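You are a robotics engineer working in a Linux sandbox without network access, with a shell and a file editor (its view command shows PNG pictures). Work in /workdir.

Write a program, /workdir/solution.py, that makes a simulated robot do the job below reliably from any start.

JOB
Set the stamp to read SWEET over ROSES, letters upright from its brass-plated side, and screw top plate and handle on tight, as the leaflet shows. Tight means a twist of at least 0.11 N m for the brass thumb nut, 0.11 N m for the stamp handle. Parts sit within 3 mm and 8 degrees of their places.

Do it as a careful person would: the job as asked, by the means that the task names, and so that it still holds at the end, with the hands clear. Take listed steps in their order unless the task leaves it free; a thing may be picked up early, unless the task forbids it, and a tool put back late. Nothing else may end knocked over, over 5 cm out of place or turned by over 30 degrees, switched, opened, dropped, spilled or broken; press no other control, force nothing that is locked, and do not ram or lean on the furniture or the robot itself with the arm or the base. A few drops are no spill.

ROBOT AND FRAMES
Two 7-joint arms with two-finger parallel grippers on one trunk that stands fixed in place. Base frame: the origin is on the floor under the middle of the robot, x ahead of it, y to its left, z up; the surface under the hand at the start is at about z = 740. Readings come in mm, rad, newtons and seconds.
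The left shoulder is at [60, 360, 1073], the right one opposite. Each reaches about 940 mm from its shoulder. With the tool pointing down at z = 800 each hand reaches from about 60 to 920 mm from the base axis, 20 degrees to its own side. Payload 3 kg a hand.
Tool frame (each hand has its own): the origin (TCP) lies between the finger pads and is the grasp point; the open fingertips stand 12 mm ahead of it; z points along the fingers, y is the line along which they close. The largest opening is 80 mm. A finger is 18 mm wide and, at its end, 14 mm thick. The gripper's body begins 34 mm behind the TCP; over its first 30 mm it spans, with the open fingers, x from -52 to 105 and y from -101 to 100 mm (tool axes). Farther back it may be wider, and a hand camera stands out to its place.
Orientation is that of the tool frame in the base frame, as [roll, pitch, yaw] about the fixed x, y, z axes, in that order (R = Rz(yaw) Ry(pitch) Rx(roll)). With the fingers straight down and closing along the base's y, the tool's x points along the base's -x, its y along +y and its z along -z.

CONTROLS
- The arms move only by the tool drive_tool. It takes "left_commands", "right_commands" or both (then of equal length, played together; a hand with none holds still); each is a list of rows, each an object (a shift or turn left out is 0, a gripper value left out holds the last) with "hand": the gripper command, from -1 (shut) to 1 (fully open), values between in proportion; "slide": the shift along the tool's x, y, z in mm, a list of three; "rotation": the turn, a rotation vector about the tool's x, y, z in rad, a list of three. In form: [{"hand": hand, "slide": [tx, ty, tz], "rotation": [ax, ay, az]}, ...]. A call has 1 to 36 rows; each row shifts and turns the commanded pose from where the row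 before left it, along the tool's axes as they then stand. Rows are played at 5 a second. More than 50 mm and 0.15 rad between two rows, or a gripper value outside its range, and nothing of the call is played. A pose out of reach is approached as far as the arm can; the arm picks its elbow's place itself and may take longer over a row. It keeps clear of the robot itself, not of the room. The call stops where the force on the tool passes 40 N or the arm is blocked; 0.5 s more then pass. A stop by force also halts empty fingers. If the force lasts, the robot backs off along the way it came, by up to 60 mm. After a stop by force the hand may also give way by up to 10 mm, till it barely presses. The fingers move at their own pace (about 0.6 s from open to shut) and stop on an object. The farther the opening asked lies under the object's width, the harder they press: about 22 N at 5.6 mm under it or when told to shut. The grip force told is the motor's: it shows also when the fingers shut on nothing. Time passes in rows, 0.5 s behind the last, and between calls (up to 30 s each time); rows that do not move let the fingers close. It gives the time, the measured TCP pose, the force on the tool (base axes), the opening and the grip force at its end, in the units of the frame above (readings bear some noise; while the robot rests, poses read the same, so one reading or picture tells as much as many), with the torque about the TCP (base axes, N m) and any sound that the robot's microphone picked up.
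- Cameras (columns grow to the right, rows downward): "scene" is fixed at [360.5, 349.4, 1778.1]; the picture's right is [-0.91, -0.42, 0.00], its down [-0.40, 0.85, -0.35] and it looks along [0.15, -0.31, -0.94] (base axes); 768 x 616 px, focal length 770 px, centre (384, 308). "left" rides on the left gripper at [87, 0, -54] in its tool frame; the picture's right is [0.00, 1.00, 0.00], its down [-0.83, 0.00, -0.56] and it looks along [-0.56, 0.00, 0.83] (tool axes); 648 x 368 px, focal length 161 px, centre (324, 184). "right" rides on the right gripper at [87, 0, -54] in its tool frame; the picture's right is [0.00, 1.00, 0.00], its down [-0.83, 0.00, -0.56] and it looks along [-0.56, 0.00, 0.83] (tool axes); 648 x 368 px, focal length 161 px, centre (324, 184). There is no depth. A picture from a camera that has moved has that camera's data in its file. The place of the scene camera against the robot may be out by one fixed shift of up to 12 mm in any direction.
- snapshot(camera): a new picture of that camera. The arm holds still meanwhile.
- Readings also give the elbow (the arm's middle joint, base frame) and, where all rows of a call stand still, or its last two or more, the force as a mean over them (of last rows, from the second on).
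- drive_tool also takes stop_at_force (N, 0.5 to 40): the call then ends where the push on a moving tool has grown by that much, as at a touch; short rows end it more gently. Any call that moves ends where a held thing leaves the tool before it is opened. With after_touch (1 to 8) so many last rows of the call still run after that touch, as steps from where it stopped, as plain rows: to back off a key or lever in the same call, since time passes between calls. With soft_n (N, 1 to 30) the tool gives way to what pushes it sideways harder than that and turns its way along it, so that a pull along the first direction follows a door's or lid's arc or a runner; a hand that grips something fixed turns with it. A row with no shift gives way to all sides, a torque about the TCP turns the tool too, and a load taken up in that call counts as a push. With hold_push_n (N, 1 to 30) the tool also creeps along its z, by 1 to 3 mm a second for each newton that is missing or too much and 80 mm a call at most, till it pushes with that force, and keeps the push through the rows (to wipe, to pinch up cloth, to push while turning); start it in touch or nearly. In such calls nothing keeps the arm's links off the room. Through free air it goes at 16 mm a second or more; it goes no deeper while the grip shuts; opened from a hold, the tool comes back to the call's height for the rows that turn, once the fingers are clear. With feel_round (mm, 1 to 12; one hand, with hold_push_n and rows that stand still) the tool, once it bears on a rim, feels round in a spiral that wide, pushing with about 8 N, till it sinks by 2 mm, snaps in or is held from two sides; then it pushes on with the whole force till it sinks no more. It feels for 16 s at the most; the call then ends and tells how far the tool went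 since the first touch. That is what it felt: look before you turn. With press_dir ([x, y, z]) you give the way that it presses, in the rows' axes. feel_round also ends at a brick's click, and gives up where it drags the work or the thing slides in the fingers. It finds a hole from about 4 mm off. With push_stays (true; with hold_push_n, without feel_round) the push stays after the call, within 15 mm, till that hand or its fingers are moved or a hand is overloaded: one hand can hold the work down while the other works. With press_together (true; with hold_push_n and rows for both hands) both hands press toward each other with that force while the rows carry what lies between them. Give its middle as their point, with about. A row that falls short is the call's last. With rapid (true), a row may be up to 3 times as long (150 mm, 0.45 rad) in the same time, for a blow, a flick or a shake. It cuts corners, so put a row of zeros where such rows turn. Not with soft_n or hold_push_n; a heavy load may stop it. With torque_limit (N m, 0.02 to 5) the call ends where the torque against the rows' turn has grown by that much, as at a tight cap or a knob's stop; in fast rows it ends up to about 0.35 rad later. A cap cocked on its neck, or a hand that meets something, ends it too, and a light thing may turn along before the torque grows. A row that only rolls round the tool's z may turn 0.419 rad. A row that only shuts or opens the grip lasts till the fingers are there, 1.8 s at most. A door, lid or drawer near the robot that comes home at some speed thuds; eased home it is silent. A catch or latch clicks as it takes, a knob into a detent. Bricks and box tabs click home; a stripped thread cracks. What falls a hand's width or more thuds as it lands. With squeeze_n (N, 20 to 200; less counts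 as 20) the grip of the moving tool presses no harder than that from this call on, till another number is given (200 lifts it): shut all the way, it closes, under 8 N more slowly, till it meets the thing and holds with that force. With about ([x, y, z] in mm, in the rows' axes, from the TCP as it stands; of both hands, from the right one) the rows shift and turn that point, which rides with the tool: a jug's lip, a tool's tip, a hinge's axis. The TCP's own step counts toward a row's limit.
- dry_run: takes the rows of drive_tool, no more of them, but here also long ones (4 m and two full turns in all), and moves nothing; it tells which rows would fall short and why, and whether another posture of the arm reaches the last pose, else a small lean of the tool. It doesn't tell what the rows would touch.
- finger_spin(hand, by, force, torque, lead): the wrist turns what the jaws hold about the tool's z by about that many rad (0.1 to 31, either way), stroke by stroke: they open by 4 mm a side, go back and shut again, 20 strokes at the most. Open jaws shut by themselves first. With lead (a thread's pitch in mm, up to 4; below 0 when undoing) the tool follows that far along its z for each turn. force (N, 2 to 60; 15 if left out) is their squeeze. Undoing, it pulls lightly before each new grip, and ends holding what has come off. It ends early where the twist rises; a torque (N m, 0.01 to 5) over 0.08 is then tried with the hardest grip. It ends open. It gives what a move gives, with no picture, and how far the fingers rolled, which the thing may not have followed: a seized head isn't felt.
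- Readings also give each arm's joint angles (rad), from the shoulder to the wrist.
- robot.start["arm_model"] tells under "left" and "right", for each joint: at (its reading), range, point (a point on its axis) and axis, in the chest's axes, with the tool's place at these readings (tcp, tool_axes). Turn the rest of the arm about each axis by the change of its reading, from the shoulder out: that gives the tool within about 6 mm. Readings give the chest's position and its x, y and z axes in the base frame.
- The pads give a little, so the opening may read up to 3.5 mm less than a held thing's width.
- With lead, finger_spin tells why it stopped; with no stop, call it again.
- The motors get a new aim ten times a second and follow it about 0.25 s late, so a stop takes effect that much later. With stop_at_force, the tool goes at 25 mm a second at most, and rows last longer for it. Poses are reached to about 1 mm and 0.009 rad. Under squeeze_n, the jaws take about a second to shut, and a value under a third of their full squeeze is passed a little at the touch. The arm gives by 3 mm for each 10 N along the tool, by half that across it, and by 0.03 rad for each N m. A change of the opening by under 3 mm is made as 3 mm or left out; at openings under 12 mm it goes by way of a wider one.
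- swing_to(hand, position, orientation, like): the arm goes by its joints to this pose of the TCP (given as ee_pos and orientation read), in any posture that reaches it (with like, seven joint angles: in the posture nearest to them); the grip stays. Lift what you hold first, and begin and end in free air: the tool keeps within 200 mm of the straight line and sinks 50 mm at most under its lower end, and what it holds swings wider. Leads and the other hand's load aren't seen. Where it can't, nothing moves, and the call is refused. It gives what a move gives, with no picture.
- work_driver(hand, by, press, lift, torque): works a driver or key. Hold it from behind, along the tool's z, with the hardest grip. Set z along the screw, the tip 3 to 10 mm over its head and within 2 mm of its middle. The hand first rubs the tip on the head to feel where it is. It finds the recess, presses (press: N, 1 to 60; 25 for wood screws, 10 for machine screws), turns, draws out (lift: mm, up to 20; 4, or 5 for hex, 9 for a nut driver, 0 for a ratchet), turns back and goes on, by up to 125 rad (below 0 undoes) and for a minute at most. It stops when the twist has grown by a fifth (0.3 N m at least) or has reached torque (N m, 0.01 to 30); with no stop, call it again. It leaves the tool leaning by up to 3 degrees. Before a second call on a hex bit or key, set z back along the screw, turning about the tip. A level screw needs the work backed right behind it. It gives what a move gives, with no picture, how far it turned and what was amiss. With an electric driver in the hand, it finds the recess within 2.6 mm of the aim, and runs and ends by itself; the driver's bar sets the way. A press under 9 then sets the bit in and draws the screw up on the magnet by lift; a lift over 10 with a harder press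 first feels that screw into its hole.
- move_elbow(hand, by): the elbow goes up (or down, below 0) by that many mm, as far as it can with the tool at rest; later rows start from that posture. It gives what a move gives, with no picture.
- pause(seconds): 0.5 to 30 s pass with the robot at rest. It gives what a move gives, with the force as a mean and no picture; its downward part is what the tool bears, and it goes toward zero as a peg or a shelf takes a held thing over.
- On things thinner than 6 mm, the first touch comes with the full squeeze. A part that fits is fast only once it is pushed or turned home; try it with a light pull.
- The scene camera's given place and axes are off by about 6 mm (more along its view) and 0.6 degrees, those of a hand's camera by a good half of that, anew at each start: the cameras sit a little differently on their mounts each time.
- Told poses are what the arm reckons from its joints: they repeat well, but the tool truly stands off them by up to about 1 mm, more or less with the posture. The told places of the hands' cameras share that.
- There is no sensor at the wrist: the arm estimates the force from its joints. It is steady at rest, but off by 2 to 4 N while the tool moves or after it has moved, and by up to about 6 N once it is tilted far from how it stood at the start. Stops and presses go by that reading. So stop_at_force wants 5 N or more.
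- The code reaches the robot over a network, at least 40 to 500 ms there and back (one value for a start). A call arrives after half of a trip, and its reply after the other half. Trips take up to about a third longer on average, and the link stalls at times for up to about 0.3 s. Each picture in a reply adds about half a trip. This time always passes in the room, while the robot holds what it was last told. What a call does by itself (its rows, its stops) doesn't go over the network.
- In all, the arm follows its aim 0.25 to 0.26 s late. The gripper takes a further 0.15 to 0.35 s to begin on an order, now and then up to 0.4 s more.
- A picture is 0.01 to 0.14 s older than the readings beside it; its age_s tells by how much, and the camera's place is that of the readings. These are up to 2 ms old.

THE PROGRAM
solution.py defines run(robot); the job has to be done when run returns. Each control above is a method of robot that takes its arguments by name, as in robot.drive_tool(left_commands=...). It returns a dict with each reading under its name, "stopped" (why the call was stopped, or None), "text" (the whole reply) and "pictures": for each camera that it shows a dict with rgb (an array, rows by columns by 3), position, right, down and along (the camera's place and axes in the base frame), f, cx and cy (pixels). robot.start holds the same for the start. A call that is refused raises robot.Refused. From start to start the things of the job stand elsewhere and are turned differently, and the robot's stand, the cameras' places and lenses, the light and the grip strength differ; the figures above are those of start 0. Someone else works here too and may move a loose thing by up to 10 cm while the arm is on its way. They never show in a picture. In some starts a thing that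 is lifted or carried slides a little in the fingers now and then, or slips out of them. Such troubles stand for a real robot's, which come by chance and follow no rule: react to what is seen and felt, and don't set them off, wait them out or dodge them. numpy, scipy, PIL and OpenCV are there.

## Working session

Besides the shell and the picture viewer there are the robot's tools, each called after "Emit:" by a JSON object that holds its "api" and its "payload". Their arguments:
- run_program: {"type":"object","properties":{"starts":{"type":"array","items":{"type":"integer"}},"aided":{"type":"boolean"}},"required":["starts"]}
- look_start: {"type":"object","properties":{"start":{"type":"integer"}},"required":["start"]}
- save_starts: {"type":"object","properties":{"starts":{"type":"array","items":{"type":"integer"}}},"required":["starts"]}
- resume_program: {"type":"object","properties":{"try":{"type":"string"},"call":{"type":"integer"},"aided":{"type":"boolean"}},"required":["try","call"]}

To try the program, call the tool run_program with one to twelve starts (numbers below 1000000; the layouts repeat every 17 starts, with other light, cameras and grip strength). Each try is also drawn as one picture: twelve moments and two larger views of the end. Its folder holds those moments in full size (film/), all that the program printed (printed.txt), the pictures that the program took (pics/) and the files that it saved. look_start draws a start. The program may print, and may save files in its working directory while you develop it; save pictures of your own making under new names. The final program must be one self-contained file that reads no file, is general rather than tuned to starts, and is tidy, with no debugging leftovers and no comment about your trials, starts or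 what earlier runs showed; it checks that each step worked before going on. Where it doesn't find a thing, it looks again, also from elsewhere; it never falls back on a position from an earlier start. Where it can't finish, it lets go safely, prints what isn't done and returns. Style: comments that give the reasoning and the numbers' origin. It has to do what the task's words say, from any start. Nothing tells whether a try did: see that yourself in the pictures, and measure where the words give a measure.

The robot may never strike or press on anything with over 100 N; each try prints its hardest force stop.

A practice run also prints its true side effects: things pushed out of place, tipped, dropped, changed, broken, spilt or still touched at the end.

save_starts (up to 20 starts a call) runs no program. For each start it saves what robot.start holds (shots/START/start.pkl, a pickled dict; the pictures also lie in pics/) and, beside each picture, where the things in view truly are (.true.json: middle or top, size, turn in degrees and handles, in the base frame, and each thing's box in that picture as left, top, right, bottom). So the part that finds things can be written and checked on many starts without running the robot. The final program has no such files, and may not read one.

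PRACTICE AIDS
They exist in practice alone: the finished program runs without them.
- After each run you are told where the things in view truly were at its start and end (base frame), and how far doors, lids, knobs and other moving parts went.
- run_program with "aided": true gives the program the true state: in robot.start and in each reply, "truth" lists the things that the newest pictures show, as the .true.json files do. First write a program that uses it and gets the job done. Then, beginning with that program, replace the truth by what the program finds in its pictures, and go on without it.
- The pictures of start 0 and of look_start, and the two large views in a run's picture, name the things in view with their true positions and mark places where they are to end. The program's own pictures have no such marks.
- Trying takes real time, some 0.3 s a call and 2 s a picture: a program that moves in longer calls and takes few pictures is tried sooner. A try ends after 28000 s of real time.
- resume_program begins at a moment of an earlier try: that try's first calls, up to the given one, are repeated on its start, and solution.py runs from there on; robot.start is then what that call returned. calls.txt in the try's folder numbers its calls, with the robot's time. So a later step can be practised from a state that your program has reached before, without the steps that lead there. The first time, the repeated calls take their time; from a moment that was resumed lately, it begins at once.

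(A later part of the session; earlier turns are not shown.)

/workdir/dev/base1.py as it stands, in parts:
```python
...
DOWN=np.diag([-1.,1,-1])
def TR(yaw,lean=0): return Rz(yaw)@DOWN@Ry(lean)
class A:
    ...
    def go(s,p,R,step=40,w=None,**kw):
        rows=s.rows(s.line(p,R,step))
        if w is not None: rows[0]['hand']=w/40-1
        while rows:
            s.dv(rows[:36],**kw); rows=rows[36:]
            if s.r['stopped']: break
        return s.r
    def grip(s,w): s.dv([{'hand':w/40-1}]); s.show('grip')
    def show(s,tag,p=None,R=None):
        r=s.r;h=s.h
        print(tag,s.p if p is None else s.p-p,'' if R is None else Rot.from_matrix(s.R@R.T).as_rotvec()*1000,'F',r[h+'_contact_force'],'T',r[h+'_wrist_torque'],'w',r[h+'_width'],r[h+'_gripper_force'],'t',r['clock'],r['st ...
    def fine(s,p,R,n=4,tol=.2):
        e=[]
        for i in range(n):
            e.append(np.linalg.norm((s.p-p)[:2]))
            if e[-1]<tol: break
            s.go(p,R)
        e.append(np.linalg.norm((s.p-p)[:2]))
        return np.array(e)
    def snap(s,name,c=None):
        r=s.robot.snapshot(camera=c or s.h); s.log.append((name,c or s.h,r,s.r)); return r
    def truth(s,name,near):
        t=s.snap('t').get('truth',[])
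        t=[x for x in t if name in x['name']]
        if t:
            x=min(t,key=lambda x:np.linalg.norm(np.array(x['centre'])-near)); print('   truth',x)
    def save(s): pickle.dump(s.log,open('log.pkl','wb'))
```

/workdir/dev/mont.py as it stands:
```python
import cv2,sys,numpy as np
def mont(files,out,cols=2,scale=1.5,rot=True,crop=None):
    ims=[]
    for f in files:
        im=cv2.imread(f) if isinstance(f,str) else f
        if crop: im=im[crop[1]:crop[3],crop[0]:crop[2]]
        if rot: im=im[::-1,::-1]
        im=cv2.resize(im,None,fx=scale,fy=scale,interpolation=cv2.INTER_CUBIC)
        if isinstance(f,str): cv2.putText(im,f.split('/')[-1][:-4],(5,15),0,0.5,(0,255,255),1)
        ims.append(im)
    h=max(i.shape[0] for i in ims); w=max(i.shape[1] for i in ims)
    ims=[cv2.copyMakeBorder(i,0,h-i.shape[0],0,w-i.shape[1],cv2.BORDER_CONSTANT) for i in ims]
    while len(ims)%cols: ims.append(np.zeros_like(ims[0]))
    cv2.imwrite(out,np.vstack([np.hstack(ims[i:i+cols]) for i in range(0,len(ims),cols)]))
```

Emit:
{"api": "run_program", "payload": {"starts": [0], "aided": true}}

```text
start 0: the program ran to its end; ended at 293 s after 166 calls; force stops 0; side effects: none; picture: runs/005_start0/film.png
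truly, at the start (base frame, mm): letter block middle [553.0, -195.0, 765.0], turned 14.0 degrees; letter block middle [730.0, 209.0, 765.0], turned 90.0 degrees; letter block middle [787.0, -242.0, 749.0], turned 18.0 degrees; letter block middle [664.0, 391.0, 756.0], turned -176.0 degrees; letter block middle [538.0, 191.0, 765.0], turned 25.0 degrees; letter block middle [412.0, -111.0, 756.0], turned -4.0 degrees; letter block middle [453.0, -154.0, 756.0], turned 135.0 degrees; letter block middle [576.0, 165.0, 765.0], turned 82.0 degrees; letter block middle [427.0, -227.0, 756.0], turned 120.0 degrees; letter block middle [543.0, 246.0, 765.0], turned -95.0 degrees; clear top plate middle [547.0, 40.0, 764.0], turned -90.0 degrees; brass thumb nut middle [470.0, -58.0, 747.0], turned 144.0 degrees; brass thumb nut middle [597.0, 329.0, 756.0], turned -45.0 degrees; stamp handle middle [698.0, -237.0, 762.0], turned 159.0 degrees; stamp holder middle [672.0, 40.0, 773.0], turned -90.0 degrees; stamp project board middle [617.0, 40.0, 748.0], turned -90.0 degrees
truly, at the end (base frame, mm): letter block middle [687.0, 83.0, 767.0], turned -88.0 degrees; letter block middle [728.0, 208.0, 765.0], turned 90.0 degrees; letter block middle [787.0, -242.0, 749.0], turned 18.0 degrees; letter block middle [664.0, 391.0, 756.0], turned -176.0 degrees; letter block middle [536.0, 190.0, 765.0], turned 25.0 degrees; letter block middle [412.0, -111.0, 756.0], turned -4.0 degrees; letter block middle [453.0, -154.0, 756.0], turned 135.0 degrees; letter block middle [574.0, 164.0, 765.0], turned 82.0 degrees; letter block middle [427.0, -227.0, 756.0], turned 120.0 degrees; letter block middle [541.0, 245.0, 765.0], turned -95.0 degrees; clear top plate middle [546.0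, 39.0, 764.0], turned -90.0 degrees; brass thumb nut middle [470.0, -58.0, 747.0], turned 144.0 degrees; brass thumb nut middle [595.0, 328.0, 756.0], turned -45.0 degrees; stamp handle middle [697.0, -239.0, 762.0], turned 159.0 degrees; stamp holder middle [670.0, 39.0, 773.0], turned -90.0 degrees; stamp project board middle [615.0, 39.0, 748.0], turned -90.0 degrees
18.2 22.4 t 228.9 stopped in row 2 (right hand): it sank and bears again, or is held from two sides; the commanded pose is now the measured one ['the right tool went since the first touch: [-3.0, -0.1, -5.8]']
hover [1.3, 0] [ 1.1 -0.1 23.8] [-0.59  2.   -3.59] F [2.0, -1.6, 0.2] T [0.16, 0.24, -0.08] w 18.2 21.9 t 234.7 None []
  down [ 1.1  0.  17.4] [-0.59  0.   -3.59] F [-0.4, -0.8, 1.0] T [0.06, 0.01, 0.12] w 18.2 22.4 t 236.5 stopped in row 5 (right hand): the force on the tool changed by as much as was asked; the commanded pose now lies on the row's line, as far along as the tool got []
  feel [-3.3 -0.5 11.4] [3.59 0.01 5.59] F [1.4, -2.2, 2.0] T [0.09, 0.2, -0.05] w 18.2 22.2 t 244.8 stopped in row 2 (right hand): it sank and bears again, or is held from two sides; the commanded pose is now the measured one ['the right tool went since the first touch: [-4.6, -0.8, -5.8]']
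hover [0, 1.3] [ 0.4  1.1 24.4] [ 3.59 -0.01 -3.59] F [1.4, -3.1, 2.3] T [0.28, 0.17, -0.08] w 18.2 22.1 t 250.6 None []
  down [ 0.3  1.4 17.3] [ 6.59 -4.01 -3.58] F [1.5, -3.5, 1.3] T [0.3, 0.26, 0.06] w 18.2 21.9 t 253.2 stopped in row 8 (right hand): the force on the tool changed by as much as was asked; the commanded pose now lies on the row's line, as far along as the tool got []
  feel [-3.4 -1.4 11.4] [ 6.6  -1.97 10.6 ] F [2.2, -2.3, 4.1] T [0.21, 0.29, 0.08] w 18.2 21.8 t 260.6 stopped in row 2 (right hand): it sank and bears again, or is held from two sides; the commanded pose is now the measured one ['the right tool went since the first touch: [-3.9, -3.1, -5.7]']
hover [2.2, 0] [ 2.3 -0.1 23.3] [-5.59  2.    1.6 ] F [1.1, -1.9, 2.6] T [0.04, 0.17, -0.01] w 18.2 21.9 t 262.7 None []
  down [ 2.5 -0.1 17. ] [-5.59  2.02 -7.59] F [2.7, -2.1, 3.8] T [0.16, 0.35, 0.16] w 18.2 22.1 t 264.7 stopped in row 6 (right hand): the force on the tool changed by as much as was asked; the commanded pose now lies on the row's line, as far along as the tool got []
  feel [ 0.3  5.  16.7] [-1.62  1.98 26.59] F [-2.1, -8.2, 6.5] T [0.15, 0.34, -0.03] w 18.2 22.3 t 282.0 None ['the right tool went since the first touch: [-2.4, 5.0, -0.2]']
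  down [-1.1  0.2 14.3] [-1.59 -0.    1.59] F [-0.1, -4.6, 3.5] T [0.33, 0.15, 0.02] w 18.2 21.9 t 290.2 None []
grip [688.1  84.4 797.1]  F [1.6, -2.9, 1.6] T [0.27, 0.22, 0.04] w 30.2 0.1 t 291.5 None []
   truth {'name': 'letter block', 'centre': [687.0, 83.0, 767.0], 'size': [19.0, 19.0, 32.0], 'yaw': -88.0, 'tilt': 0, 'foot_top_z': [751.0, 783.0]}
```

```bash
cd /workdir; cut -c1-420 $(ls -d runs/* | tail -1)/printed.txt | head -42
```

```text
iter [0.43 0.38 0.38 0.33 0.38 0.91 0.47]
iter [0.67 0.2  0.3  0.3  0.76 0.64 0.22]
iter [0.26 0.77 1.29 0.38 0.38 0.94 0.27]
iter [0.05 0.05]
iter [0.8  0.63 0.44 0.92 0.4  0.52 0.68]
iter [0.42 0.51 1.02 1.02 0.39 0.11 0.11]
dither [0.35 0.51 0.41 0.55]
dither [0.9  0.48 0.96 0.21]
dither [1.57 0.94 0.39 0.25]
dither [0.44 0.15 0.37 0.48]
dither [1.56 1.3  0.16 0.16]
dither [0.08 0.43 0.49 1.12]
spiral [0.27 0.4  0.28 0.7 ]
spiral [0.19 0.41 0.4  1.09]
spiral [0.6  0.74 0.09 0.46]
spiral [0.63 0.29 0.29 0.11]
spiral [0.89 0.66 0.15 0.34]
spiral [0.41 0.23 0.25 0.22]
at [ 0.6 -0.3  4. ] [-4.47 -2.75 -1.55] F [0.6, -3.7, 1.1] T [0.27, 0.09, 0.08] w 36.7 0.1 t 139.4 None []
grip [ 553.7 -194.5  785. ]  F [0.4, -3.5, 1.6] T [0.29, 0.05, 0.04] w 18.2 22.3 t 140.7 None []
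hover [0, 0] [-0.3  0.  23.9] [-5.59  4.   -1.58] F [0.1, -1.7, 0.6] T [0.11, 0.04, 0.01] w 18.2 21.9 t 151.2 None []
  down [ 0.3 -0.1 11.6] [ 6.59 -2.01 -1.59] F [1.3, -1.9, 2.8] T [0.17, 0.18, 0.05] w 18.2 22.2 t 154.1 stopped in row 8 (right hand): the force on the tool changed by as much as was asked; the commanded pose now lies on the row's line, as far along as the tool got []
  feel [-2.9 -4.2 11.5] [ 8.65 -2.83 40.61] F [-0.6, -4.3, 8.8] T [0.46, 0.24, 0.1] w 18.2 21.7 t 171.8 None ['the right tool went since the first touch: [-3.2, -3.8, 0.0]']
hover [0.8, 0] [ 0.7  0.  23.3] [ 3.6   9.   -1.61] F [0.6, -1.3, 1.5] T [0.01, 0.12, 0.04] w 18.2 22.0 t 173.8 None []
  down [ 0.7 -0.2 21. ] [-1.59 -2.   -1.59] F [1.2, -2.1, 2.9] T [0.15, 0.1, -0.01] w 18.2 22.0 t 175.4 stopped in row 4 (right hand): the force on the tool changed by as much as was asked; the commanded pose now lies on the row's line, as far along as the tool got []
  feel [-4.4 -2.4 14.4] [10.57  5.05  8.57] F [3.3, -1.8, 2.0] T [0.17, 0.46, 0.02] w 18.2 22.3 t 184.8 stopped in row 2 (right hand): it sank and bears again, or is held from two sides; the commanded pose is now the measured one ['the right tool went since the first touch: [-5.1, -2.3, -6.7]']
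hover [-0.8, 0] [-0.3 -0.6 24.8] [-1.59 -2.   -0.41] F [-0.1, -0.7, 0.4] T [-0.03, 0.12, -0.02] w 18.2 21.5 t 190.7 None []
  down [-0.5 -0.6 19. ] [-1.59 -2.   -0.41] F [0.2, -1.4, 2.5] T [0.05, 0.12, 0.12] w 18.2 21.7 t 192.5 stopped in row 5 (right hand): the force on the tool changed by as much as was asked; the commanded pose now lies on the row's line, as far along as the tool got []
  feel [-2.6 -4.2 10.9] [32.52 10.22 13.43] F [1.4, -3.1, 3.4] T [0.33, 0.18, 0.08] w 18.2 22.4 t 204.6 stopped in row 2 (right hand): it sank and bears again, or is held from two sides; the commanded pose is now the measured one ['the right tool went since the first touch: [-2.0, -3.7, -7.9]']
hover [0, 0.8] [ 0.1  0.8 23.9] [-3.57 -7.01  6.58] F [1.5, -1.7, 0.9] T [0.15, 0.21, 0.11] w 18.2 22.2 t 207.6 None []
  down [ 0.2  1.3 18. ] [-6.59  0.01 -1.59] F [2.1, -1.1, -0.4] T [-0.02, 0.36, 0.12] w 18.2 21.5 t 209.7 stopped in row 7 (right hand): the force on the tool changed by as much as was asked; the commanded pose now lies on the row's line, as far along as the tool got []
  feel [-3.  -1.  11.5] [3.59 2.01 6.59] F [1.6, -1.7, 0.8] T [0.11, 0.21, 0.19] w 18.2 21.9 t 216.9 stopped in row 2 (right hand): it sank and bears again, or is held from two sides; the commanded pose is now the measured one ['the right tool went since the first touch: [-3.3, -2.3, -6.3]']
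hover [0, -0.8] [ 0.1 -0.9 24. ] [-5.59 -2.   -1.6 ] F [1.6, -1.4, 1.4] T [0.1, 0.22, 0.02] w 18.2 22.0 t 221.8 None []
  down [ 0.2 -0.6 17.3] [-5.59 -2.   -1.6 ] F [1.3, -1.0, 1.3] T [0.11, 0.21, 0.01] w 18.2 21.8 t 223.9 stopped in row 7 (right hand): the force on the tool changed by as much as was asked; the commanded pose now lies on the row's line, as far along as the tool got []
  feel [-2.5 -1.1 11.8] [1.59 0.   5.59] F [-0.5, -0.6, 1.7] T [0.09, 0.07, 0.19] w 18.2 22.4 t 228.9 stopped in row 2 (right hand): it sank and bears again, or is held from two sides; the commanded pose is now the measured one ['the right tool went since the first touch: [-3.0, -0.1, -5.8]']
hover [1.3, 0] [ 1.1 -0.1 23.8] [-0.59  2.   -3.59] F [2.0, -1.6, 0.2] T [0.16, 0.24, -0.08] w 18.2 21.9 t 234.7 None []
  down [ 1.1  0.  17.4] [-0.59  0.   -3.59] F [-0.4, -0.8, 1.0] T [0.06, 0.01, 0.12] w 18.2 22.4 t 236.5 stopped in row 5 (right hand): the force on the tool changed by as much as was asked; the commanded pose now lies on the row's line, as far along as the tool got []
  feel [-3.3 -0.5 11.4] [3.59 0.01 5.59] F [1.4, -2.2, 2.0] T [0.09, 0.2, -0.05] w 18.2 22.2 t 244.8 stopped in row 2 (right hand): it sank and bears again, or is held from two sides; the commanded pose is now the measured one ['the right tool went since the first touch: [-4.6, -0.8, -5.8]']
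hover [0, 1.3] [ 0.4  1.1 24.4] [ 3.59 -0.01 -3.59] F [1.4, -3.1, 2.3] T [0.28, 0.17, -0.08] w 18.2 22.1 t 250.6 None []
  down [ 0.3  1.4 17.3] [ 6.59 -4.01 -3.58] F [1.5, -3.5, 1.3] T [0.3, 0.26, 0.06] w 18.2 21.9 t 253.2 stopped in row 8 (right hand): the force on the tool changed by as much as was asked; the commanded pose now lies on the row's line, as far along as the tool got []
  feel [-3.4 -1.4 11.4] [ 6.6  -1.97 10.6 ] F [2.2, -2.3, 4.1] T [0.21, 0.29, 0.08] w 18.2 21.8 t 260.6 stopped in row 2 (right hand): it sank and bears again, or is held from two sides; the commanded pose is now the measured one ['the right tool went since the first touch: [-3.9, -3.1, -5.7]']
hover [2.2, 0] [ 2.3 -0.1 23.3] [-5.59  2.    1.6 ] F [1.1, -1.9, 2.6] T [0.04, 0.17, -0.01] w 18.2 21.9 t 262.7 None []
```

```bash
cd /workdir; cat > dev/e5.py <<'EOF'
def run(robot):
    l=A(robot,'left'); l.go([422,500,1050],DOWN)
    a=A(robot,'right'); a.r=l.r
    B=np.array([547.3,40.3,763]); R=TR(np.pi/2)
    a.go(B+[0,0,90],R,w=76); a.snap('plate'); a.go(B+[0,0,30],R); a.snap('plate')
    a.go(B,R,step=10); a.fine(B,R,2); a.show('at',B,R)
    a.grip(0); a.go(B+[0,0,70],R,step=20); a.snap('held')
    P=np.array([672.3,40.3,790.])
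    a.go(P+[0,0,40],R); a.go(P+[0,0,16],R,step=10); a.fine(P+[0,0,16],R); a.snap('hover'); a.show('hover',P,R)
    a.go(P-[0,0,3],R,step=2,stop_at_force=6); a.show('down',P,R); a.snap('in')
    a.grip(72); a.go(P+[0,0,70],R); a.truth('plate',P)
    N=np.array([470.3,-57.7,754.]); R=TR(0)
    a.go(N+[0,0,90],R,w=36); a.go(N+[20,0,30],TR(0,-.45)); a.snap('nut'); a.go(N+[0,0,30],R); a.snap('nut')
    a.go(N,R,step=10); a.fine(N,R,2); a.grip(0); a.go(N+[0,0,90],R,step=20); a.snap('nutheld')
    P=np.array([672.3,40.3-67,802.])
    a.go(P+[0,0,40],R); a.go(P+[0,0,14],R,step=10); a.fine(P+[0,0,14],R); a.snap('hover'); a.show('hover',P,R)
    a.go(P,R,step=1.5,stop_at_force=6); a.show('down',P,R); a.snap('in')
    for i in range(5):
        a.r=robot.finger_spin(hand='right',by=20,lead=0.8,torque=0.16); a.show('spin',P,R); a.truth('nut',P)
        if 'tight' in a.r['text'] or a.r['stopped']: break
    print(a.r['text'])
    a.go(P+[0,0,60],a.R); a.snap('done')
    a.save()
EOF
cat dev/base1.py dev/e5.py > solution.py
```

```text
(no output)
```

Emit:
{"api": "run_program", "payload": {"starts": [0], "aided": true}}

```text
start 0: the program ran to its end; ended at 50 s after 41 calls; force stops 0; side effects: none; picture: runs/006_start0/film.png
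truly, at the start (base frame, mm): letter block middle [553.0, -195.0, 765.0], turned 14.0 degrees; letter block middle [730.0, 209.0, 765.0], turned 90.0 degrees; letter block middle [787.0, -242.0, 749.0], turned 18.0 degrees; letter block middle [664.0, 391.0, 756.0], turned -176.0 degrees; letter block middle [538.0, 191.0, 765.0], turned 25.0 degrees; letter block middle [412.0, -111.0, 756.0], turned -4.0 degrees; letter block middle [453.0, -154.0, 756.0], turned 135.0 degrees; letter block middle [576.0, 165.0, 765.0], turned 82.0 degrees; letter block middle [427.0, -227.0, 756.0], turned 120.0 degrees; letter block middle [543.0, 246.0, 765.0], turned -95.0 degrees; clear top plate middle [547.0, 40.0, 764.0], turned -90.0 degrees; brass thumb nut middle [470.0, -58.0, 747.0], turned 144.0 degrees; brass thumb nut middle [597.0, 329.0, 756.0], turned -45.0 degrees; stamp handle middle [698.0, -237.0, 762.0], turned 159.0 degrees; stamp holder middle [672.0, 40.0, 773.0], turned -90.0 degrees; stamp project board middle [617.0, 40.0, 748.0], turned -90.0 degrees
truly, at the end (base frame, mm): letter block middle [553.0, -195.0, 765.0], turned 14.0 degrees; letter block middle [730.0, 209.0, 765.0], turned 90.0 degrees; letter block middle [787.0, -242.0, 749.0], turned 18.0 degrees; letter block middle [664.0, 391.0, 756.0], turned -176.0 degrees; letter block middle [538.0, 191.0, 765.0], turned 25.0 degrees; letter block middle [412.0, -111.0, 756.0], turned -4.0 degrees; letter block middle [453.0, -154.0, 756.0], turned 135.0 degrees; letter block middle [576.0, 165.0, 765.0], turned 82.0 degrees; letter block middle [427.0, -227.0, 756.0], turned 120.0 degrees; letter block middle [543.0, 246.0, 765.0], turned -95.0 degrees; clear top plate middle [672.0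, 41.0, 790.0], turned -90.0 degrees; brass thumb nut middle [387.0, -30.0, 747.0], turned 110.0 degrees; brass thumb nut middle [597.0, 329.0, 756.0], turned -45.0 degrees; stamp handle middle [698.0, -237.0, 762.0], turned 159.0 degrees; stamp holder middle [672.0, 40.0, 773.0], turned -90.0 degrees; stamp project board middle [617.0, 40.0, 748.0], turned -90.0 degrees
at [-0.5 -0.8  0. ] [ 1.99 -8.59 -2.21] F [1.7, -0.8, 0.9] T [-0.04, 0.33, -0.02] w 75.9 0.0 t 10.2 None []
grip [547.   39.3 762.6]  F [0.7, 0.3, 0.3] T [-0.05, 0.2, 0.04] w 57.4 22.4 t 12.0 None []
hover [-0.1 -0.1 15.3] [-2.    1.59 -0.21] F [0.9, -2.1, 1.5] T [0.19, 0.16, 0.08] w 57.4 22.5 t 16.9 None []
down [ 0.3  0.  -1.2] [6.99 3.61 3.81] F [0.5, -3.2, 7.7] T [0.22, 0.35, 0.1] w 57.4 21.7 t 20.0 None []
grip [672.5  40.2 788.7]  F [2.0, -0.7, 2.6] T [0.02, 0.24, 0.08] w 71.4 0.1 t 22.1 None []
   truth {'name': 'clear top plate', 'centre': [672.0, 41.0, 790.0], 'size': [152.0, 58.0, 14.0], 'yaw': -90.0, 'tilt': 0, 'foot_top_z': [783.0, 797.0]}
grip [470.2 -58.  753.7]  F [2.1, -1.2, 0.4] T [0.0, 0.36, 0.04] w 0.0 17.8 t 35.2 None []
hover [ 0.   0.  13.9] [-3.59  2.    1.6 ] F [2.6, -1.9, -0.1] T [-0.04, 0.45, -0.03] w 0.0 17.6 t 42.4 None []
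down [-0.2 -0.2  6.7] [-3.59  2.    1.6 ] F [0.6, -0.4, 0.9] T [-0.06, 0.25, 0.05] w 0.0 16.6 t 45.1 stopped in row 8 (right hand): the force on the tool changed by as much as was asked; the commanded pose now lies on the row's line, as far along as the tool got []
spin [-0.2 -0.1  6.7] [-3.59  2.    1.6 ] F [0.6, -0.4, 0.7] T [-0.06, 0.23, 0.03] w 0.0 17.5 t 47.7 the jaws are shut, and hold nothing ['fingers rolled: 0.0', 'strokes: 0']
   truth {'name': 'brass thumb nut', 'centre': [387.0, -30.0, 747.0], 'size': [18.0, 18.0, 14.0], 'yaw': 110.0, 'tilt': 0, 'foot_top_z': [740.0, 754.0]}
clock: 47.7
left_ee_pos: [421.7, 500.1, 1049.8]
left_orientation: [3.142, 0.0, -3.141]
left_contact_force: [0.0, 1.9, -1.9]
left_mean force: [-0.13, 1.96, -1.92]
left_wrist_torque: [-0.29, -0.02, 0.18]
left_width: 80.1
left_gripper_force: 0.1
left_joint angles: [-0.119, -0.482, -0.241, 2.601, -0.129, 1.012, -0.264]
left_elbow: [-17.0, 370.8, 1390.0]
right_ee_pos: [672.1, -26.8, 808.7]
right_orientation: [-3.138, -0.002, -3.14]
right_contact_force: [0.6, -0.4, 0.7]
right_mean force: [0.58, -0.46, 0.83]
right_wrist_torque: [-0.06, 0.23, 0.03]
right_width: 0.0
right_gripper_force: 17.5
right_joint angles: [0.347, 0.808, 0.18, 1.574, -0.187, 0.78, 0.606]
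right_elbow: [322.1, -249.1, 1233.0]
chest position: [-0.1, -0.1, 1072.9]
chest axes: [[1.0, 0.0, 0.0], [0.0, 1.0, 0.0], [0.0, 0.0, 1.0]]
fingers rolled: 0.0
strokes: 0
stopped: the jaws are shut, and hold nothing
```

```bash
cd /workdir; cut -c1-620 $(ls -d runs/* | tail -1)/printed.txt | head -14
```

```text
at [-0.5 -0.8  0. ] [ 1.99 -8.59 -2.21] F [1.7, -0.8, 0.9] T [-0.04, 0.33, -0.02] w 75.9 0.0 t 10.2 None []
grip [547.   39.3 762.6]  F [0.7, 0.3, 0.3] T [-0.05, 0.2, 0.04] w 57.4 22.4 t 12.0 None []
hover [-0.1 -0.1 15.3] [-2.    1.59 -0.21] F [0.9, -2.1, 1.5] T [0.19, 0.16, 0.08] w 57.4 22.5 t 16.9 None []
down [ 0.3  0.  -1.2] [6.99 3.61 3.81] F [0.5, -3.2, 7.7] T [0.22, 0.35, 0.1] w 57.4 21.7 t 20.0 None []
grip [672.5  40.2 788.7]  F [2.0, -0.7, 2.6] T [0.02, 0.24, 0.08] w 71.4 0.1 t 22.1 None []
   truth {'name': 'clear top plate', 'centre': [672.0, 41.0, 790.0], 'size': [152.0, 58.0, 14.0], 'yaw': -90.0, 'tilt': 0, 'foot_top_z': [783.0, 797.0]}
grip [470.2 -58.  753.7]  F [2.1, -1.2, 0.4] T [0.0, 0.36, 0.04] w 0.0 17.8 t 35.2 None []
hover [ 0.   0.  13.9] [-3.59  2.    1.6 ] F [2.6, -1.9, -0.1] T [-0.04, 0.45, -0.03] w 0.0 17.6 t 42.4 None []
down [-0.2 -0.2  6.7] [-3.59  2.    1.6 ] F [0.6, -0.4, 0.9] T [-0.06, 0.25, 0.05] w 0.0 16.6 t 45.1 stopped in row 8 (right hand): the force on the tool changed by as much as was asked; the commanded pose now lies on the row's line, as far along as the tool got []
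spin [-0.2 -0.1  6.7] [-3.59  2.    1.6 ] F [0.6, -0.4, 0.7] T [-0.06, 0.23, 0.03] w 0.0 17.5 t 47.7 the jaws are shut, and hold nothing ['fingers rolled: 0.0', 'strokes: 0']
   truth {'name': 'brass thumb nut', 'centre': [387.0, -30.0, 747.0], 'size': [18.0, 18.0, 14.0], 'yaw': 110.0, 'tilt': 0, 'foot_top_z': [740.0, 754.0]}
clock: 47.7
left_ee_pos: [421.7, 500.1, 1049.8]
left_orientation: [3.142, 0.0, -3.141]
```

```bash
cd /workdir; python3 -c "
import sys,glob; sys.path.insert(0,'dev')
from mont import *
f=sorted(glob.glob('runs/006_start0/pics/*.png'))[3:]
print(f)
mont([f[i] for i in (0,1,3,5,6,7)],'viz/a.png',cols=3,scale=1.0)
"
```

```text
['runs/006_start0/pics/003_right.png', 'runs/006_start0/pics/006_right.png', 'runs/006_start0/pics/013_right.png', 'runs/006_start0/pics/017_right.png', 'runs/006_start0/pics/019_right.png', 'runs/006_start0/pics/023_right.png', 'runs/006_start0/pics/027_right.png', 'runs/006_start0/pics/029_right.png', 'runs/006_start0/pics/036_right.png', 'runs/006_start0/pics/042_right.png', 'runs/006_start0/pics/045_right.png', 'runs/006_start0/pics/047_right.png', 'runs/006_start0/pics/049_right.png']
```

View /workdir/viz/a.png

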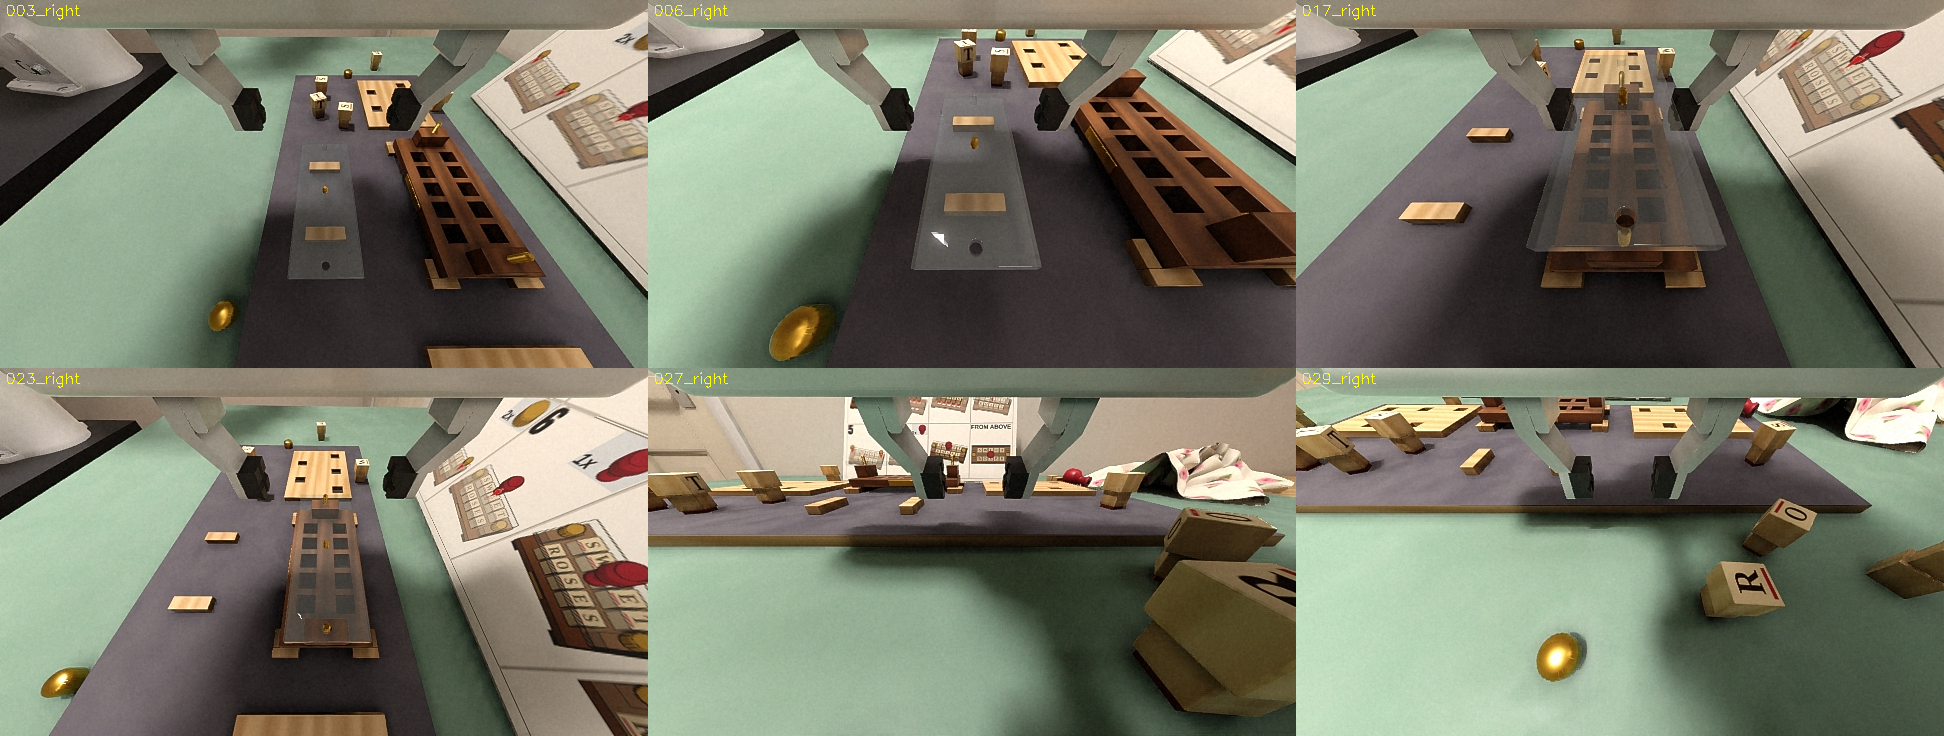

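```bash
cd /workdir; cat > dev/e5.py <<'EOF'
def run(robot):
    l=A(robot,'left'); l.go([422,500,1050],DOWN)
    a=A(robot,'right'); a.r=l.r
    def tr(name,near):
        t=[x for x in a.snap('t').get('truth',[]) if name in x['name']]
        x=min(t,key=lambda x:np.linalg.norm(np.array(x['centre'])-near)); print('  truth',x['centre'],x['yaw'],x['tilt'],x['foot_top_z']); return np.array(x['centre'])+[.3,.3,0]
    B=np.array([547.3,40.3,763]); R=TR(np.pi/2)
    a.go(B+[0,0,90],R,w=76); a.go(B+[0,0,30],R)
    a.go(B,R,step=10); a.fine(B,R,2)
    a.grip(0); a.go(B+[0,0,70],R,step=20)
    P=np.array([672.3,40.3,789.])
    a.go(P+[0,0,40],R); a.go(P+[0,0,16],R,step=10); a.fine(P+[0,0,16],R)
    a.go(P-[0,0,3],R,step=2,stop_at_force=6); a.show('down',P,R)
    a.grip(72); a.go(P+[0,0,70],R)
    N=np.array([470.3,-57.7,754.]); R=TR(0)
    a.go(N+[0,0,90],R,w=36); a.go(N+[0,0,50],R); N=tr('nut',N)+[0,0,7]; a.go(N+[0,0,50],R)
    a.go(N+[0,0,20],R); a.snap('nut'); a.go(N,R,step=10); a.fine(N,R,2); a.snap('nut'); a.grip(0); a.go(N+[0,0,90],R,step=20); a.snap('nutheld')
    P=np.array([672.3,40.3-67,801.])
    a.go(P+[0,0,40],R); a.go(P+[0,0,14],R,step=10); a.fine(P+[0,0,14],R); a.snap('hover'); a.show('hover',P,R)
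    a.go(P,R,step=1.5,stop_at_force=6); a.show('down',P,R); tr('nut',P)
    for i in range(6):
        a.r=robot.finger_spin(hand='right',by=20,lead=0.8,torque=0.16); a.show('spin',P,R); tr('nut',P)
        if a.r['fingers rolled']<18: break
    a.go(P+[0,0,60],a.R); a.go(P+[0,0,60],DOWN); a.snap('done')
    H=np.array([698.,-237,762]); R=TR(np.radians(20))
    a.go(H+[0,0,90],R,w=44); H=tr('handle',H); e=np.array([np.cos(.35),np.sin(.35),0]); G=H+e*7+[0,0,3]
    a.go(G+[0,0,40],R); a.snap('handle'); a.go(G,R,step=10); a.grip(0); a.go(G+[0,0,90],R,step=20); a.snap('hheld')
    S=np.array([400,0,756.]); R=TR(np.pi/2)
    a.go(S+[0,0,90],R); a.go(S+[0,0,10],R); a.go(S-[0,0,1],R,step=2,stop_at_force=6); a.show('laid'); a.grip(44); a.go(S+[0,0,60],R); tr('handle',S)
    a.go(S+[0,0,60],TR(0)); a.snap('handle'); a.go(S+[20,0,30],TR(0)); a.snap('handle'); a.go(S+[0,0,60],TR(0))
    R=TR(-np.pi/2,-.52); a.go(S+[0,0,60],R); a.snap('handle'); a.go(S+[0,0,1],R,step=8); a.show('tilted'); a.grip(0); a.go(S+[0,0,60],R,step=20); a.snap('hheld')
    R=TR(-np.pi/2,-.52+np.radians(79)); a.go(S+[0,0,60],R); a.go(S+[0,0,22],R,step=15); a.go(S+[0,0,8],R,step=1.5,stop_at_force=6); a.show('stood'); print(a.r['right_joint angles'])
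    a.grip(50); a.go(S+[0,0,70],R,step=15); H=tr('handle',S); R=TR(0); a.go(S+[0,0,70],R); a.snap('stand'); a.go(S+[40,0,60],TR(0,-.4));a.snap('stand')
    G=np.r_[H[:2],773.]; a.go(G+[0,0,40],R); a.go(G,R,step=10); a.fine(G,R,2); a.snap('stand'); a.grip(0); a.go(G+[0,0,100],R,step=20); a.snap('hheld')
    P=np.array([672.3,40.6,787+33.])
    a.go(P+[0,0,40],R); a.go(P+[0,0,16],R,step=10); a.fine(P+[0,0,16],R); a.snap('hover'); a.show('hover',P,R)
    a.go(P,R,step=1.5,stop_at_force=6); a.show('down',P,R); tr('handle',P)
    for i in range(6):
        a.r=robot.finger_spin(hand='right',by=20,lead=0.8,torque=0.16); a.show('spin',P,R); tr('handle',P)
        if a.r['fingers rolled']<18: break
    a.go(P+[0,0,60],a.R); a.go(P+[-50,0,30],DOWN); a.snap('done')
    a.save()
EOF
cat dev/base1.py dev/e5.py > solution.py
```

```text
(no output)
```

Emit:
{"api": "run_program", "payload": {"starts": [0], "aided": true}}

```text
start 0: the program ran to its end; ended at 212 s after 101 calls; force stops 1, the hardest at 40 N; side effects: ts knob is still touched; picture: runs/007_start0/film.png
truly, at the start (base frame, mm): letter block middle [553.0, -195.0, 765.0], turned 14.0 degrees; letter block middle [730.0, 209.0, 765.0], turned 90.0 degrees; letter block middle [787.0, -242.0, 749.0], turned 18.0 degrees; letter block middle [664.0, 391.0, 756.0], turned -176.0 degrees; letter block middle [538.0, 191.0, 765.0], turned 25.0 degrees; letter block middle [412.0, -111.0, 756.0], turned -4.0 degrees; letter block middle [453.0, -154.0, 756.0], turned 135.0 degrees; letter block middle [576.0, 165.0, 765.0], turned 82.0 degrees; letter block middle [427.0, -227.0, 756.0], turned 120.0 degrees; letter block middle [543.0, 246.0, 765.0], turned -95.0 degrees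; clear top plate middle [547.0, 40.0, 764.0], turned -90.0 degrees; brass thumb nut middle [470.0, -58.0, 747.0], turned 144.0 degrees; brass thumb nut middle [597.0, 329.0, 756.0], turned -45.0 degrees; stamp handle middle [698.0, -237.0, 762.0], turned 159.0 degrees; stamp holder middle [672.0, 40.0, 773.0], turned -90.0 degrees; stamp project board middle [617.0, 40.0, 748.0], turned -90.0 degrees
truly, at the end (base frame, mm): letter block middle [553.0, -195.0, 765.0], turned 14.0 degrees; letter block middle [730.0, 209.0, 765.0], turned 90.0 degrees; letter block middle [787.0, -242.0, 749.0], turned 18.0 degrees; letter block middle [664.0, 391.0, 756.0], turned -176.0 degrees; letter block middle [538.0, 191.0, 765.0], turned 25.0 degrees; letter block middle [412.0, -111.0, 756.0], turned -4.0 degrees; letter block middle [453.0, -154.0, 756.0], turned 135.0 degrees; letter block middle [576.0, 165.0, 765.0], turned 82.0 degrees; letter block middle [427.0, -227.0, 756.0], turned 120.0 degrees; letter block middle [543.0, 246.0, 765.0], turned -95.0 degrees; clear top plate middle [671.0, 41.0, 790.0], turned -90.0 degrees; brass thumb nut middle [672.0, -27.0, 799.0], turned -123.0 degrees; brass thumb nut middle [597.0, 329.0, 756.0], turned -45.0 degrees; stamp handle middle [637.0, 40.0, 837.0], turned -80.0 degrees; stamp holder middle [672.0, 40.0, 773.0], turned -90.0 degrees; stamp project board middle [617.0, 40.0, 748.0], turned -90.0 degrees
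-0.04] w 17.1 21.9 t 48.5 stopped in row 7 (right hand): the force on the tool changed by as much as was asked; the commanded pose now lies on the row's line, as far along as the tool got []
  truth [673.0, -27.0, 801.0] 145.0 0 [794.0, 808.0]
spin [-0.1 -1.1  4.1] [   13.85     3.4  -1579.61] F [3.1, -1.0, 1.4] T [0.05, 0.42, 0.03] w 28.0 0.1 t 108.4 None ['fingers rolled: 17.279', 'strokes: 7']
  truth [672.0, -27.0, 799.0] -124.0 0 [792.0, 806.0]
  truth [698.0, -238.0, 762.0] 159.0 79 [741.0, 783.0]
grip [ 705.1 -235.5  768.2]  F [0.1, -1.0, 1.9] T [0.09, 0.06, -0.09] w 27.7 22.0 t 121.5 stopped in row 1 (right hand): the force on the tool passed its limit at 40 N (the readings are from after the stop); the commanded pose is now the measured one ['stops so far: 1, the hardest at 40 N']
laid [400.1  -1.  755.3]  F [2.2, -2.1, 3.9] T [0.17, 0.41, 0.11] w 31.9 0.0 t 129.9 None ['stops so far: 1, the hardest at 40 N']
grip [400.5  -0.7 755.4]  F [1.5, -1.9, 2.5] T [0.09, 0.28, 0.14] w 43.7 0.1 t 131.2 None ['stops so far: 1, the hardest at 40 N']
  truth [697.0, -241.0, 762.0] 156.0 79 [741.0, 783.0]
tilted [399.8  -0.2 756.9]  F [1.6, -0.6, 1.1] T [-0.05, 0.16, 0.11] w 43.7 0.1 t 145.0 None ['stops so far: 1, the hardest at 40 N']
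grip [400.1  -0.2 757.1]  F [0.6, -0.4, 1.6] T [0.03, 0.07, 0.08] w 0.0 15.5 t 146.8 None ['stops so far: 1, the hardest at 40 N']
stood [400.3   0.3 764.2]  F [0.2, -2.5, 0.7] T [0.05, 0.12, 0.09] w 0.0 15.4 t 155.5 None ['stops so far: 1, the hardest at 40 N']
[1.583, 0.737, -0.845, 2.429, 2.185, 1.141, 0.572]
grip [400.2   0.2 764.3]  F [2.7, -3.0, 1.5] T [0.13, 0.29, 0.23] w 50.1 0.0 t 157.1 None ['stops so far: 1, the hardest at 40 N']
  truth [697.0, -241.0, 762.0] 156.0 79 [741.0, 783.0]
grip [ 697.1 -240.7  772.5]  F [1.7, 0.4, 2.0] T [-0.04, 0.24, 0.03] w 28.3 21.9 t 173.1 None ['stops so far: 1, the hardest at 40 N']
hover [-0.4 -0.5 16.5] [ 1.59 -2.   -1.59] F [1.1, -1.7, 0.3] T [0.08, 0.2, 0.0] w 28.3 22.0 t 183.0 None ['stops so far: 1, the hardest at 40 N']
down [-0.1 -0.5  0.8] [-1.59  5.   -1.59] F [0.9, -1.5, 4.1] T [0.07, 0.15, 0.13] w 28.3 22.4 t 186.5 None ['stops so far: 1, the hardest at 40 N']
  truth [671.0, 36.0, 811.0] 128.0 85 [790.0, 831.0]
spin [-0.3 -0.2 -2.5] [   2.85   10.66 1565.56] F [1.9, -2.5, 2.4] T [0.21, 0.31, 0.06] w 15.7 22.1 t 206.5 the grip shut on nothing ['stops so far: 1, the hardest at 40 N', 'fingers rolled: 1.571', 'strokes: 2']
  truth [672.0, 56.0, 804.0] 11.0 94 [785.0, 824.0]
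```

```bash
cd /workdir; cut -c1-520 $(ls -d runs/* | tail -1)/printed.txt | head -24
```

```text
grip [547.5  39.9 763. ]  F [1.0, -0.2, 1.6] T [-0.1, 0.22, -0.05] w 57.4 22.0 t 11.2 None []
down [-0.5 -0.3  0.5] [-2.   -0.41 -0.2 ] F [1.1, -0.7, 2.1] T [0.02, 0.23, -0.03] w 57.4 22.1 t 22.2 stopped in row 10 (right hand): the force on the tool changed by as much as was asked; the commanded pose now lies on the row's line, as far along as the tool got []
grip [671.8  40.1 789.5]  F [1.1, -0.6, 2.3] T [-0.02, 0.25, -0.01] w 72.2 0.0 t 23.6 None []
  truth [470.0, -58.0, 747.0] 144.0 0 [740.0, 754.0]
grip [470.5 -57.1 753.8]  F [0.6, -0.3, 2.5] T [-0.07, 0.18, -0.06] w 17.1 21.9 t 36.8 None []
hover [ 0.8  0.  13.7] [-0.59 -2.   -1.59] F [0.2, -0.1, 2.4] T [0.0, 0.15, -0.13] w 17.1 21.6 t 46.0 None []
down [0.6 0.  6.7] [-0.59 -2.   -1.59] F [-0.4, -1.8, 2.0] T [0.14, 0.04, -0.04] w 17.1 21.9 t 48.5 stopped in row 7 (right hand): the force on the tool changed by as much as was asked; the commanded pose now lies on the row's line, as far along as the tool got []
  truth [673.0, -27.0, 801.0] 145.0 0 [794.0, 808.0]
spin [-0.1 -1.1  4.1] [   13.85     3.4  -1579.61] F [3.1, -1.0, 1.4] T [0.05, 0.42, 0.03] w 28.0 0.1 t 108.4 None ['fingers rolled: 17.279', 'strokes: 7']
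  truth [672.0, -27.0, 799.0] -124.0 0 [792.0, 806.0]
  truth [698.0, -238.0, 762.0] 159.0 79 [741.0, 783.0]
grip [ 705.1 -235.5  768.2]  F [0.1, -1.0, 1.9] T [0.09, 0.06, -0.09] w 27.7 22.0 t 121.5 stopped in row 1 (right hand): the force on the tool passed its limit at 40 N (the readings are from after the stop); the commanded pose is now the measured one ['stops so far: 1, the hardest at 40 N']
laid [400.1  -1.  755.3]  F [2.2, -2.1, 3.9] T [0.17, 0.41, 0.11] w 31.9 0.0 t 129.9 None ['stops so far: 1, the hardest at 40 N']
grip [400.5  -0.7 755.4]  F [1.5, -1.9, 2.5] T [0.09, 0.28, 0.14] w 43.7 0.1 t 131.2 None ['stops so far: 1, the hardest at 40 N']
  truth [697.0, -241.0, 762.0] 156.0 79 [741.0, 783.0]
tilted [399.8  -0.2 756.9]  F [1.6, -0.6, 1.1] T [-0.05, 0.16, 0.11] w 43.7 0.1 t 145.0 None ['stops so far: 1, the hardest at 40 N']
grip [400.1  -0.2 757.1]  F [0.6, -0.4, 1.6] T [0.03, 0.07, 0.08] w 0.0 15.5 t 146.8 None ['stops so far: 1, the hardest at 40 N']
stood [400.3   0.3 764.2]  F [0.2, -2.5, 0.7] T [0.05, 0.12, 0.09] w 0.0 15.4 t 155.5 None ['stops so far: 1, the hardest at 40 N']
[1.583, 0.737, -0.845, 2.429, 2.185, 1.141, 0.572]
grip [400.2   0.2 764.3]  F [2.7, -3.0, 1.5] T [0.13, 0.29, 0.23] w 50.1 0.0 t 157.1 None ['stops so far: 1, the hardest at 40 N']
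  truth [697.0, -241.0, 762.0] 156.0 79 [741.0, 783.0]
grip [ 697.1 -240.7  772.5]  F [1.7, 0.4, 2.0] T [-0.04, 0.24, 0.03] w 28.3 21.9 t 173.1 None ['stops so far: 1, the hardest at 40 N']
hover [-0.4 -0.5 16.5] [ 1.59 -2.   -1.59] F [1.1, -1.7, 0.3] T [0.08, 0.2, 0.0] w 28.3 22.0 t 183.0 None ['stops so far: 1, the hardest at 40 N']
down [-0.1 -0.5  0.8] [-1.59  5.   -1.59] F [0.9, -1.5, 4.1] T [0.07, 0.15, 0.13] w 28.3 22.4 t 186.5 None ['stops so far: 1, the hardest at 40 N']
```

```bash
cd /workdir; python3 - <<'EOF'
s=open('dev/e5.py').read()
s=s.replace("if a.r['fingers rolled']<18: break","if a.r['stopped']: break").replace('by=20','by=31')
s=s.replace("G=H+e*7+[0,0,3]","G=H+e*7+[0,0,8]").replace("S=np.array([400,0,756.])","S=np.array([400,0,761.])")
s=s.replace("a.go(S+[0,0,1],R,step=8)","a.go(S+[0,0,-4],R,step=8)").replace("a.go(S+[0,0,8],R,step=1.5","a.go(S+[0,0,3],R,step=1.5")
open('dev/e5.py','w').write(s)
EOF
cat dev/base1.py dev/e5.py > solution.py
```

```text
(no output)
```

Emit:
{"api": "run_program", "payload": {"starts": [0], "aided": true}}

```text
start 0: the program ran to its end; ended at 373 s after 104 calls; force stops 0; side effects: none; picture: runs/008_start0/film.png
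truly, at the start (base frame, mm): letter block middle [553.0, -195.0, 765.0], turned 14.0 degrees; letter block middle [730.0, 209.0, 765.0], turned 90.0 degrees; letter block middle [787.0, -242.0, 749.0], turned 18.0 degrees; letter block middle [664.0, 391.0, 756.0], turned -176.0 degrees; letter block middle [538.0, 191.0, 765.0], turned 25.0 degrees; letter block middle [412.0, -111.0, 756.0], turned -4.0 degrees; letter block middle [453.0, -154.0, 756.0], turned 135.0 degrees; letter block middle [576.0, 165.0, 765.0], turned 82.0 degrees; letter block middle [427.0, -227.0, 756.0], turned 120.0 degrees; letter block middle [543.0, 246.0, 765.0], turned -95.0 degrees; clear top plate middle [547.0, 40.0, 764.0], turned -90.0 degrees; brass thumb nut middle [470.0, -58.0, 747.0], turned 144.0 degrees; brass thumb nut middle [597.0, 329.0, 756.0], turned -45.0 degrees; stamp handle middle [698.0, -237.0, 762.0], turned 159.0 degrees; stamp holder middle [672.0, 40.0, 773.0], turned -90.0 degrees; stamp project board middle [617.0, 40.0, 748.0], turned -90.0 degrees
truly, at the end (base frame, mm): letter block middle [553.0, -195.0, 765.0], turned 14.0 degrees; letter block middle [730.0, 209.0, 765.0], turned 90.0 degrees; letter block middle [787.0, -242.0, 749.0], turned 18.0 degrees; letter block middle [664.0, 391.0, 756.0], turned -176.0 degrees; letter block middle [538.0, 191.0, 765.0], turned 25.0 degrees; letter block middle [412.0, -111.0, 756.0], turned -4.0 degrees; letter block middle [453.0, -154.0, 756.0], turned 135.0 degrees; letter block middle [576.0, 165.0, 765.0], turned 82.0 degrees; letter block middle [427.0, -227.0, 756.0], turned 120.0 degrees; letter block middle [543.0, 246.0, 765.0], turned -95.0 degrees; clear top plate middle [672.0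, 39.0, 790.0], turned -90.0 degrees; brass thumb nut middle [673.0, -27.0, 796.0], turned 139.0 degrees; brass thumb nut middle [597.0, 329.0, 756.0], turned -45.0 degrees; stamp handle middle [672.0, 39.0, 810.0], turned 169.0 degrees; stamp holder middle [672.0, 40.0, 773.0], turned -89.0 degrees; stamp project board middle [617.0, 40.0, 748.0], turned -90.0 degrees
23.0 0 [792.0, 806.0]
spin [-0.9 -1.3  4.9] [   13.79    -6.12 -1591.6 ] F [-0.7, 0.7, 2.7] T [-0.1, 0.01, 0.08] w 27.7 0.0 t 178.2 None ['fingers rolled: 18.85', 'strokes: 7']
  truth [672.0, -27.0, 796.0] -112.0 0 [789.0, 803.0]
spin [-0.3 -0.4  5.4] [  3.62  -8.48 455.6 ] F [2.7, -1.9, 2.1] T [0.07, 0.43, 0.0] w 26.6 0.0 t 202.3 the twist at the wrist rose to the torque asked for ['fingers rolled: 2.059', 'strokes: 3']
  truth [672.0, -27.0, 796.0] 138.0 0 [789.0, 803.0]
  truth [698.0, -238.0, 762.0] 159.0 79 [741.0, 783.0]
grip [ 704.5 -235.2  769.7]  F [-0.7, -2.0, 0.9] T [0.13, 0.02, 0.01] w 27.4 21.7 t 214.6 None []
laid [400.4   0.4 760.5]  F [1.1, -1.3, 1.2] T [0.03, 0.22, 0.06] w 27.4 21.9 t 222.8 None []
grip [400.4   0.4 760.5]  F [1.3, -1.2, 1.5] T [0.01, 0.24, 0.06] w 43.4 0.0 t 223.9 None []
  truth [403.0, -8.0, 753.0] -135.0 79 [732.0, 774.0]
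tilted [400.6  -0.1 757.3]  F [-0.5, -0.4, 1.6] T [-0.04, -0.02, 0.2] w 43.4 0.0 t 237.2 None []
grip [400.6  -0.1 756.9]  F [-0.7, -0.1, 1.8] T [-0.08, -0.05, 0.21] w 27.4 22.2 t 239.1 None []
stood [400.4  -0.5 770.6]  F [1.6, -3.1, 1.8] T [0.09, 0.21, 0.02] w 26.9 22.1 t 248.0 stopped in row 11 (right hand): the force on the tool changed by as much as was asked; the commanded pose now lies on the row's line, as far along as the tool got []
[1.625, 0.74, -0.887, 2.442, 2.183, 1.148, 0.595]
grip [400.5  -0.5 770.6]  F [1.5, -3.3, 1.9] T [0.1, 0.2, 0.02] w 50.1 0.0 t 249.3 None []
  truth [404.0, 2.0, 761.0] -104.0 0 [740.0, 782.0]
grip [404.3   2.3 773. ]  F [2.1, -3.9, 2.5] T [0.3, 0.23, 0.06] w 26.6 22.1 t 264.5 None []
hover [-0.1  0.1 16.4] [1.59 0.   1.59] F [-0.2, -1.4, 0.6] T [0.05, 0.14, -0.08] w 26.6 22.2 t 271.0 None []
down [ 0.9 -0.2  8.7] [0.59 0.   1.59] F [-0.4, -2.3, 0.6] T [-0.06, -0.09, -0.03] w 26.6 22.5 t 273.7 stopped in row 9 (right hand): the force on the tool changed by as much as was asked; the commanded pose now lies on the row's line, as far along as the tool got []
  truth [672.0, 40.0, 817.0] -104.0 0 [796.0, 838.0]
spin [-0.8 -0.4  7.7] [    2.82    -2.83 -1575.59] F [-0.2, -2.5, 0.5] T [0.28, 0.19, -0.07] w 41.4 0.2 t 335.5 None ['fingers rolled: 17.279', 'strokes: 7']
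  truth [672.0, 39.0, 811.0] -15.0 0 [790.0, 832.0]
spin [-0.2 -0.7  7.7] [  -8.22   -5.5  1637.59] F [-0.1, -1.1, 2.3] T [0.08, 0.05, -0.03] w 41.4 0.0 t 368.1 the twist at the wrist rose to the torque asked for ['fingers rolled: 3.037', 'strokes: 4']
  truth [672.0, 39.0, 810.0] 169.0 0 [789.0, 831.0]
```

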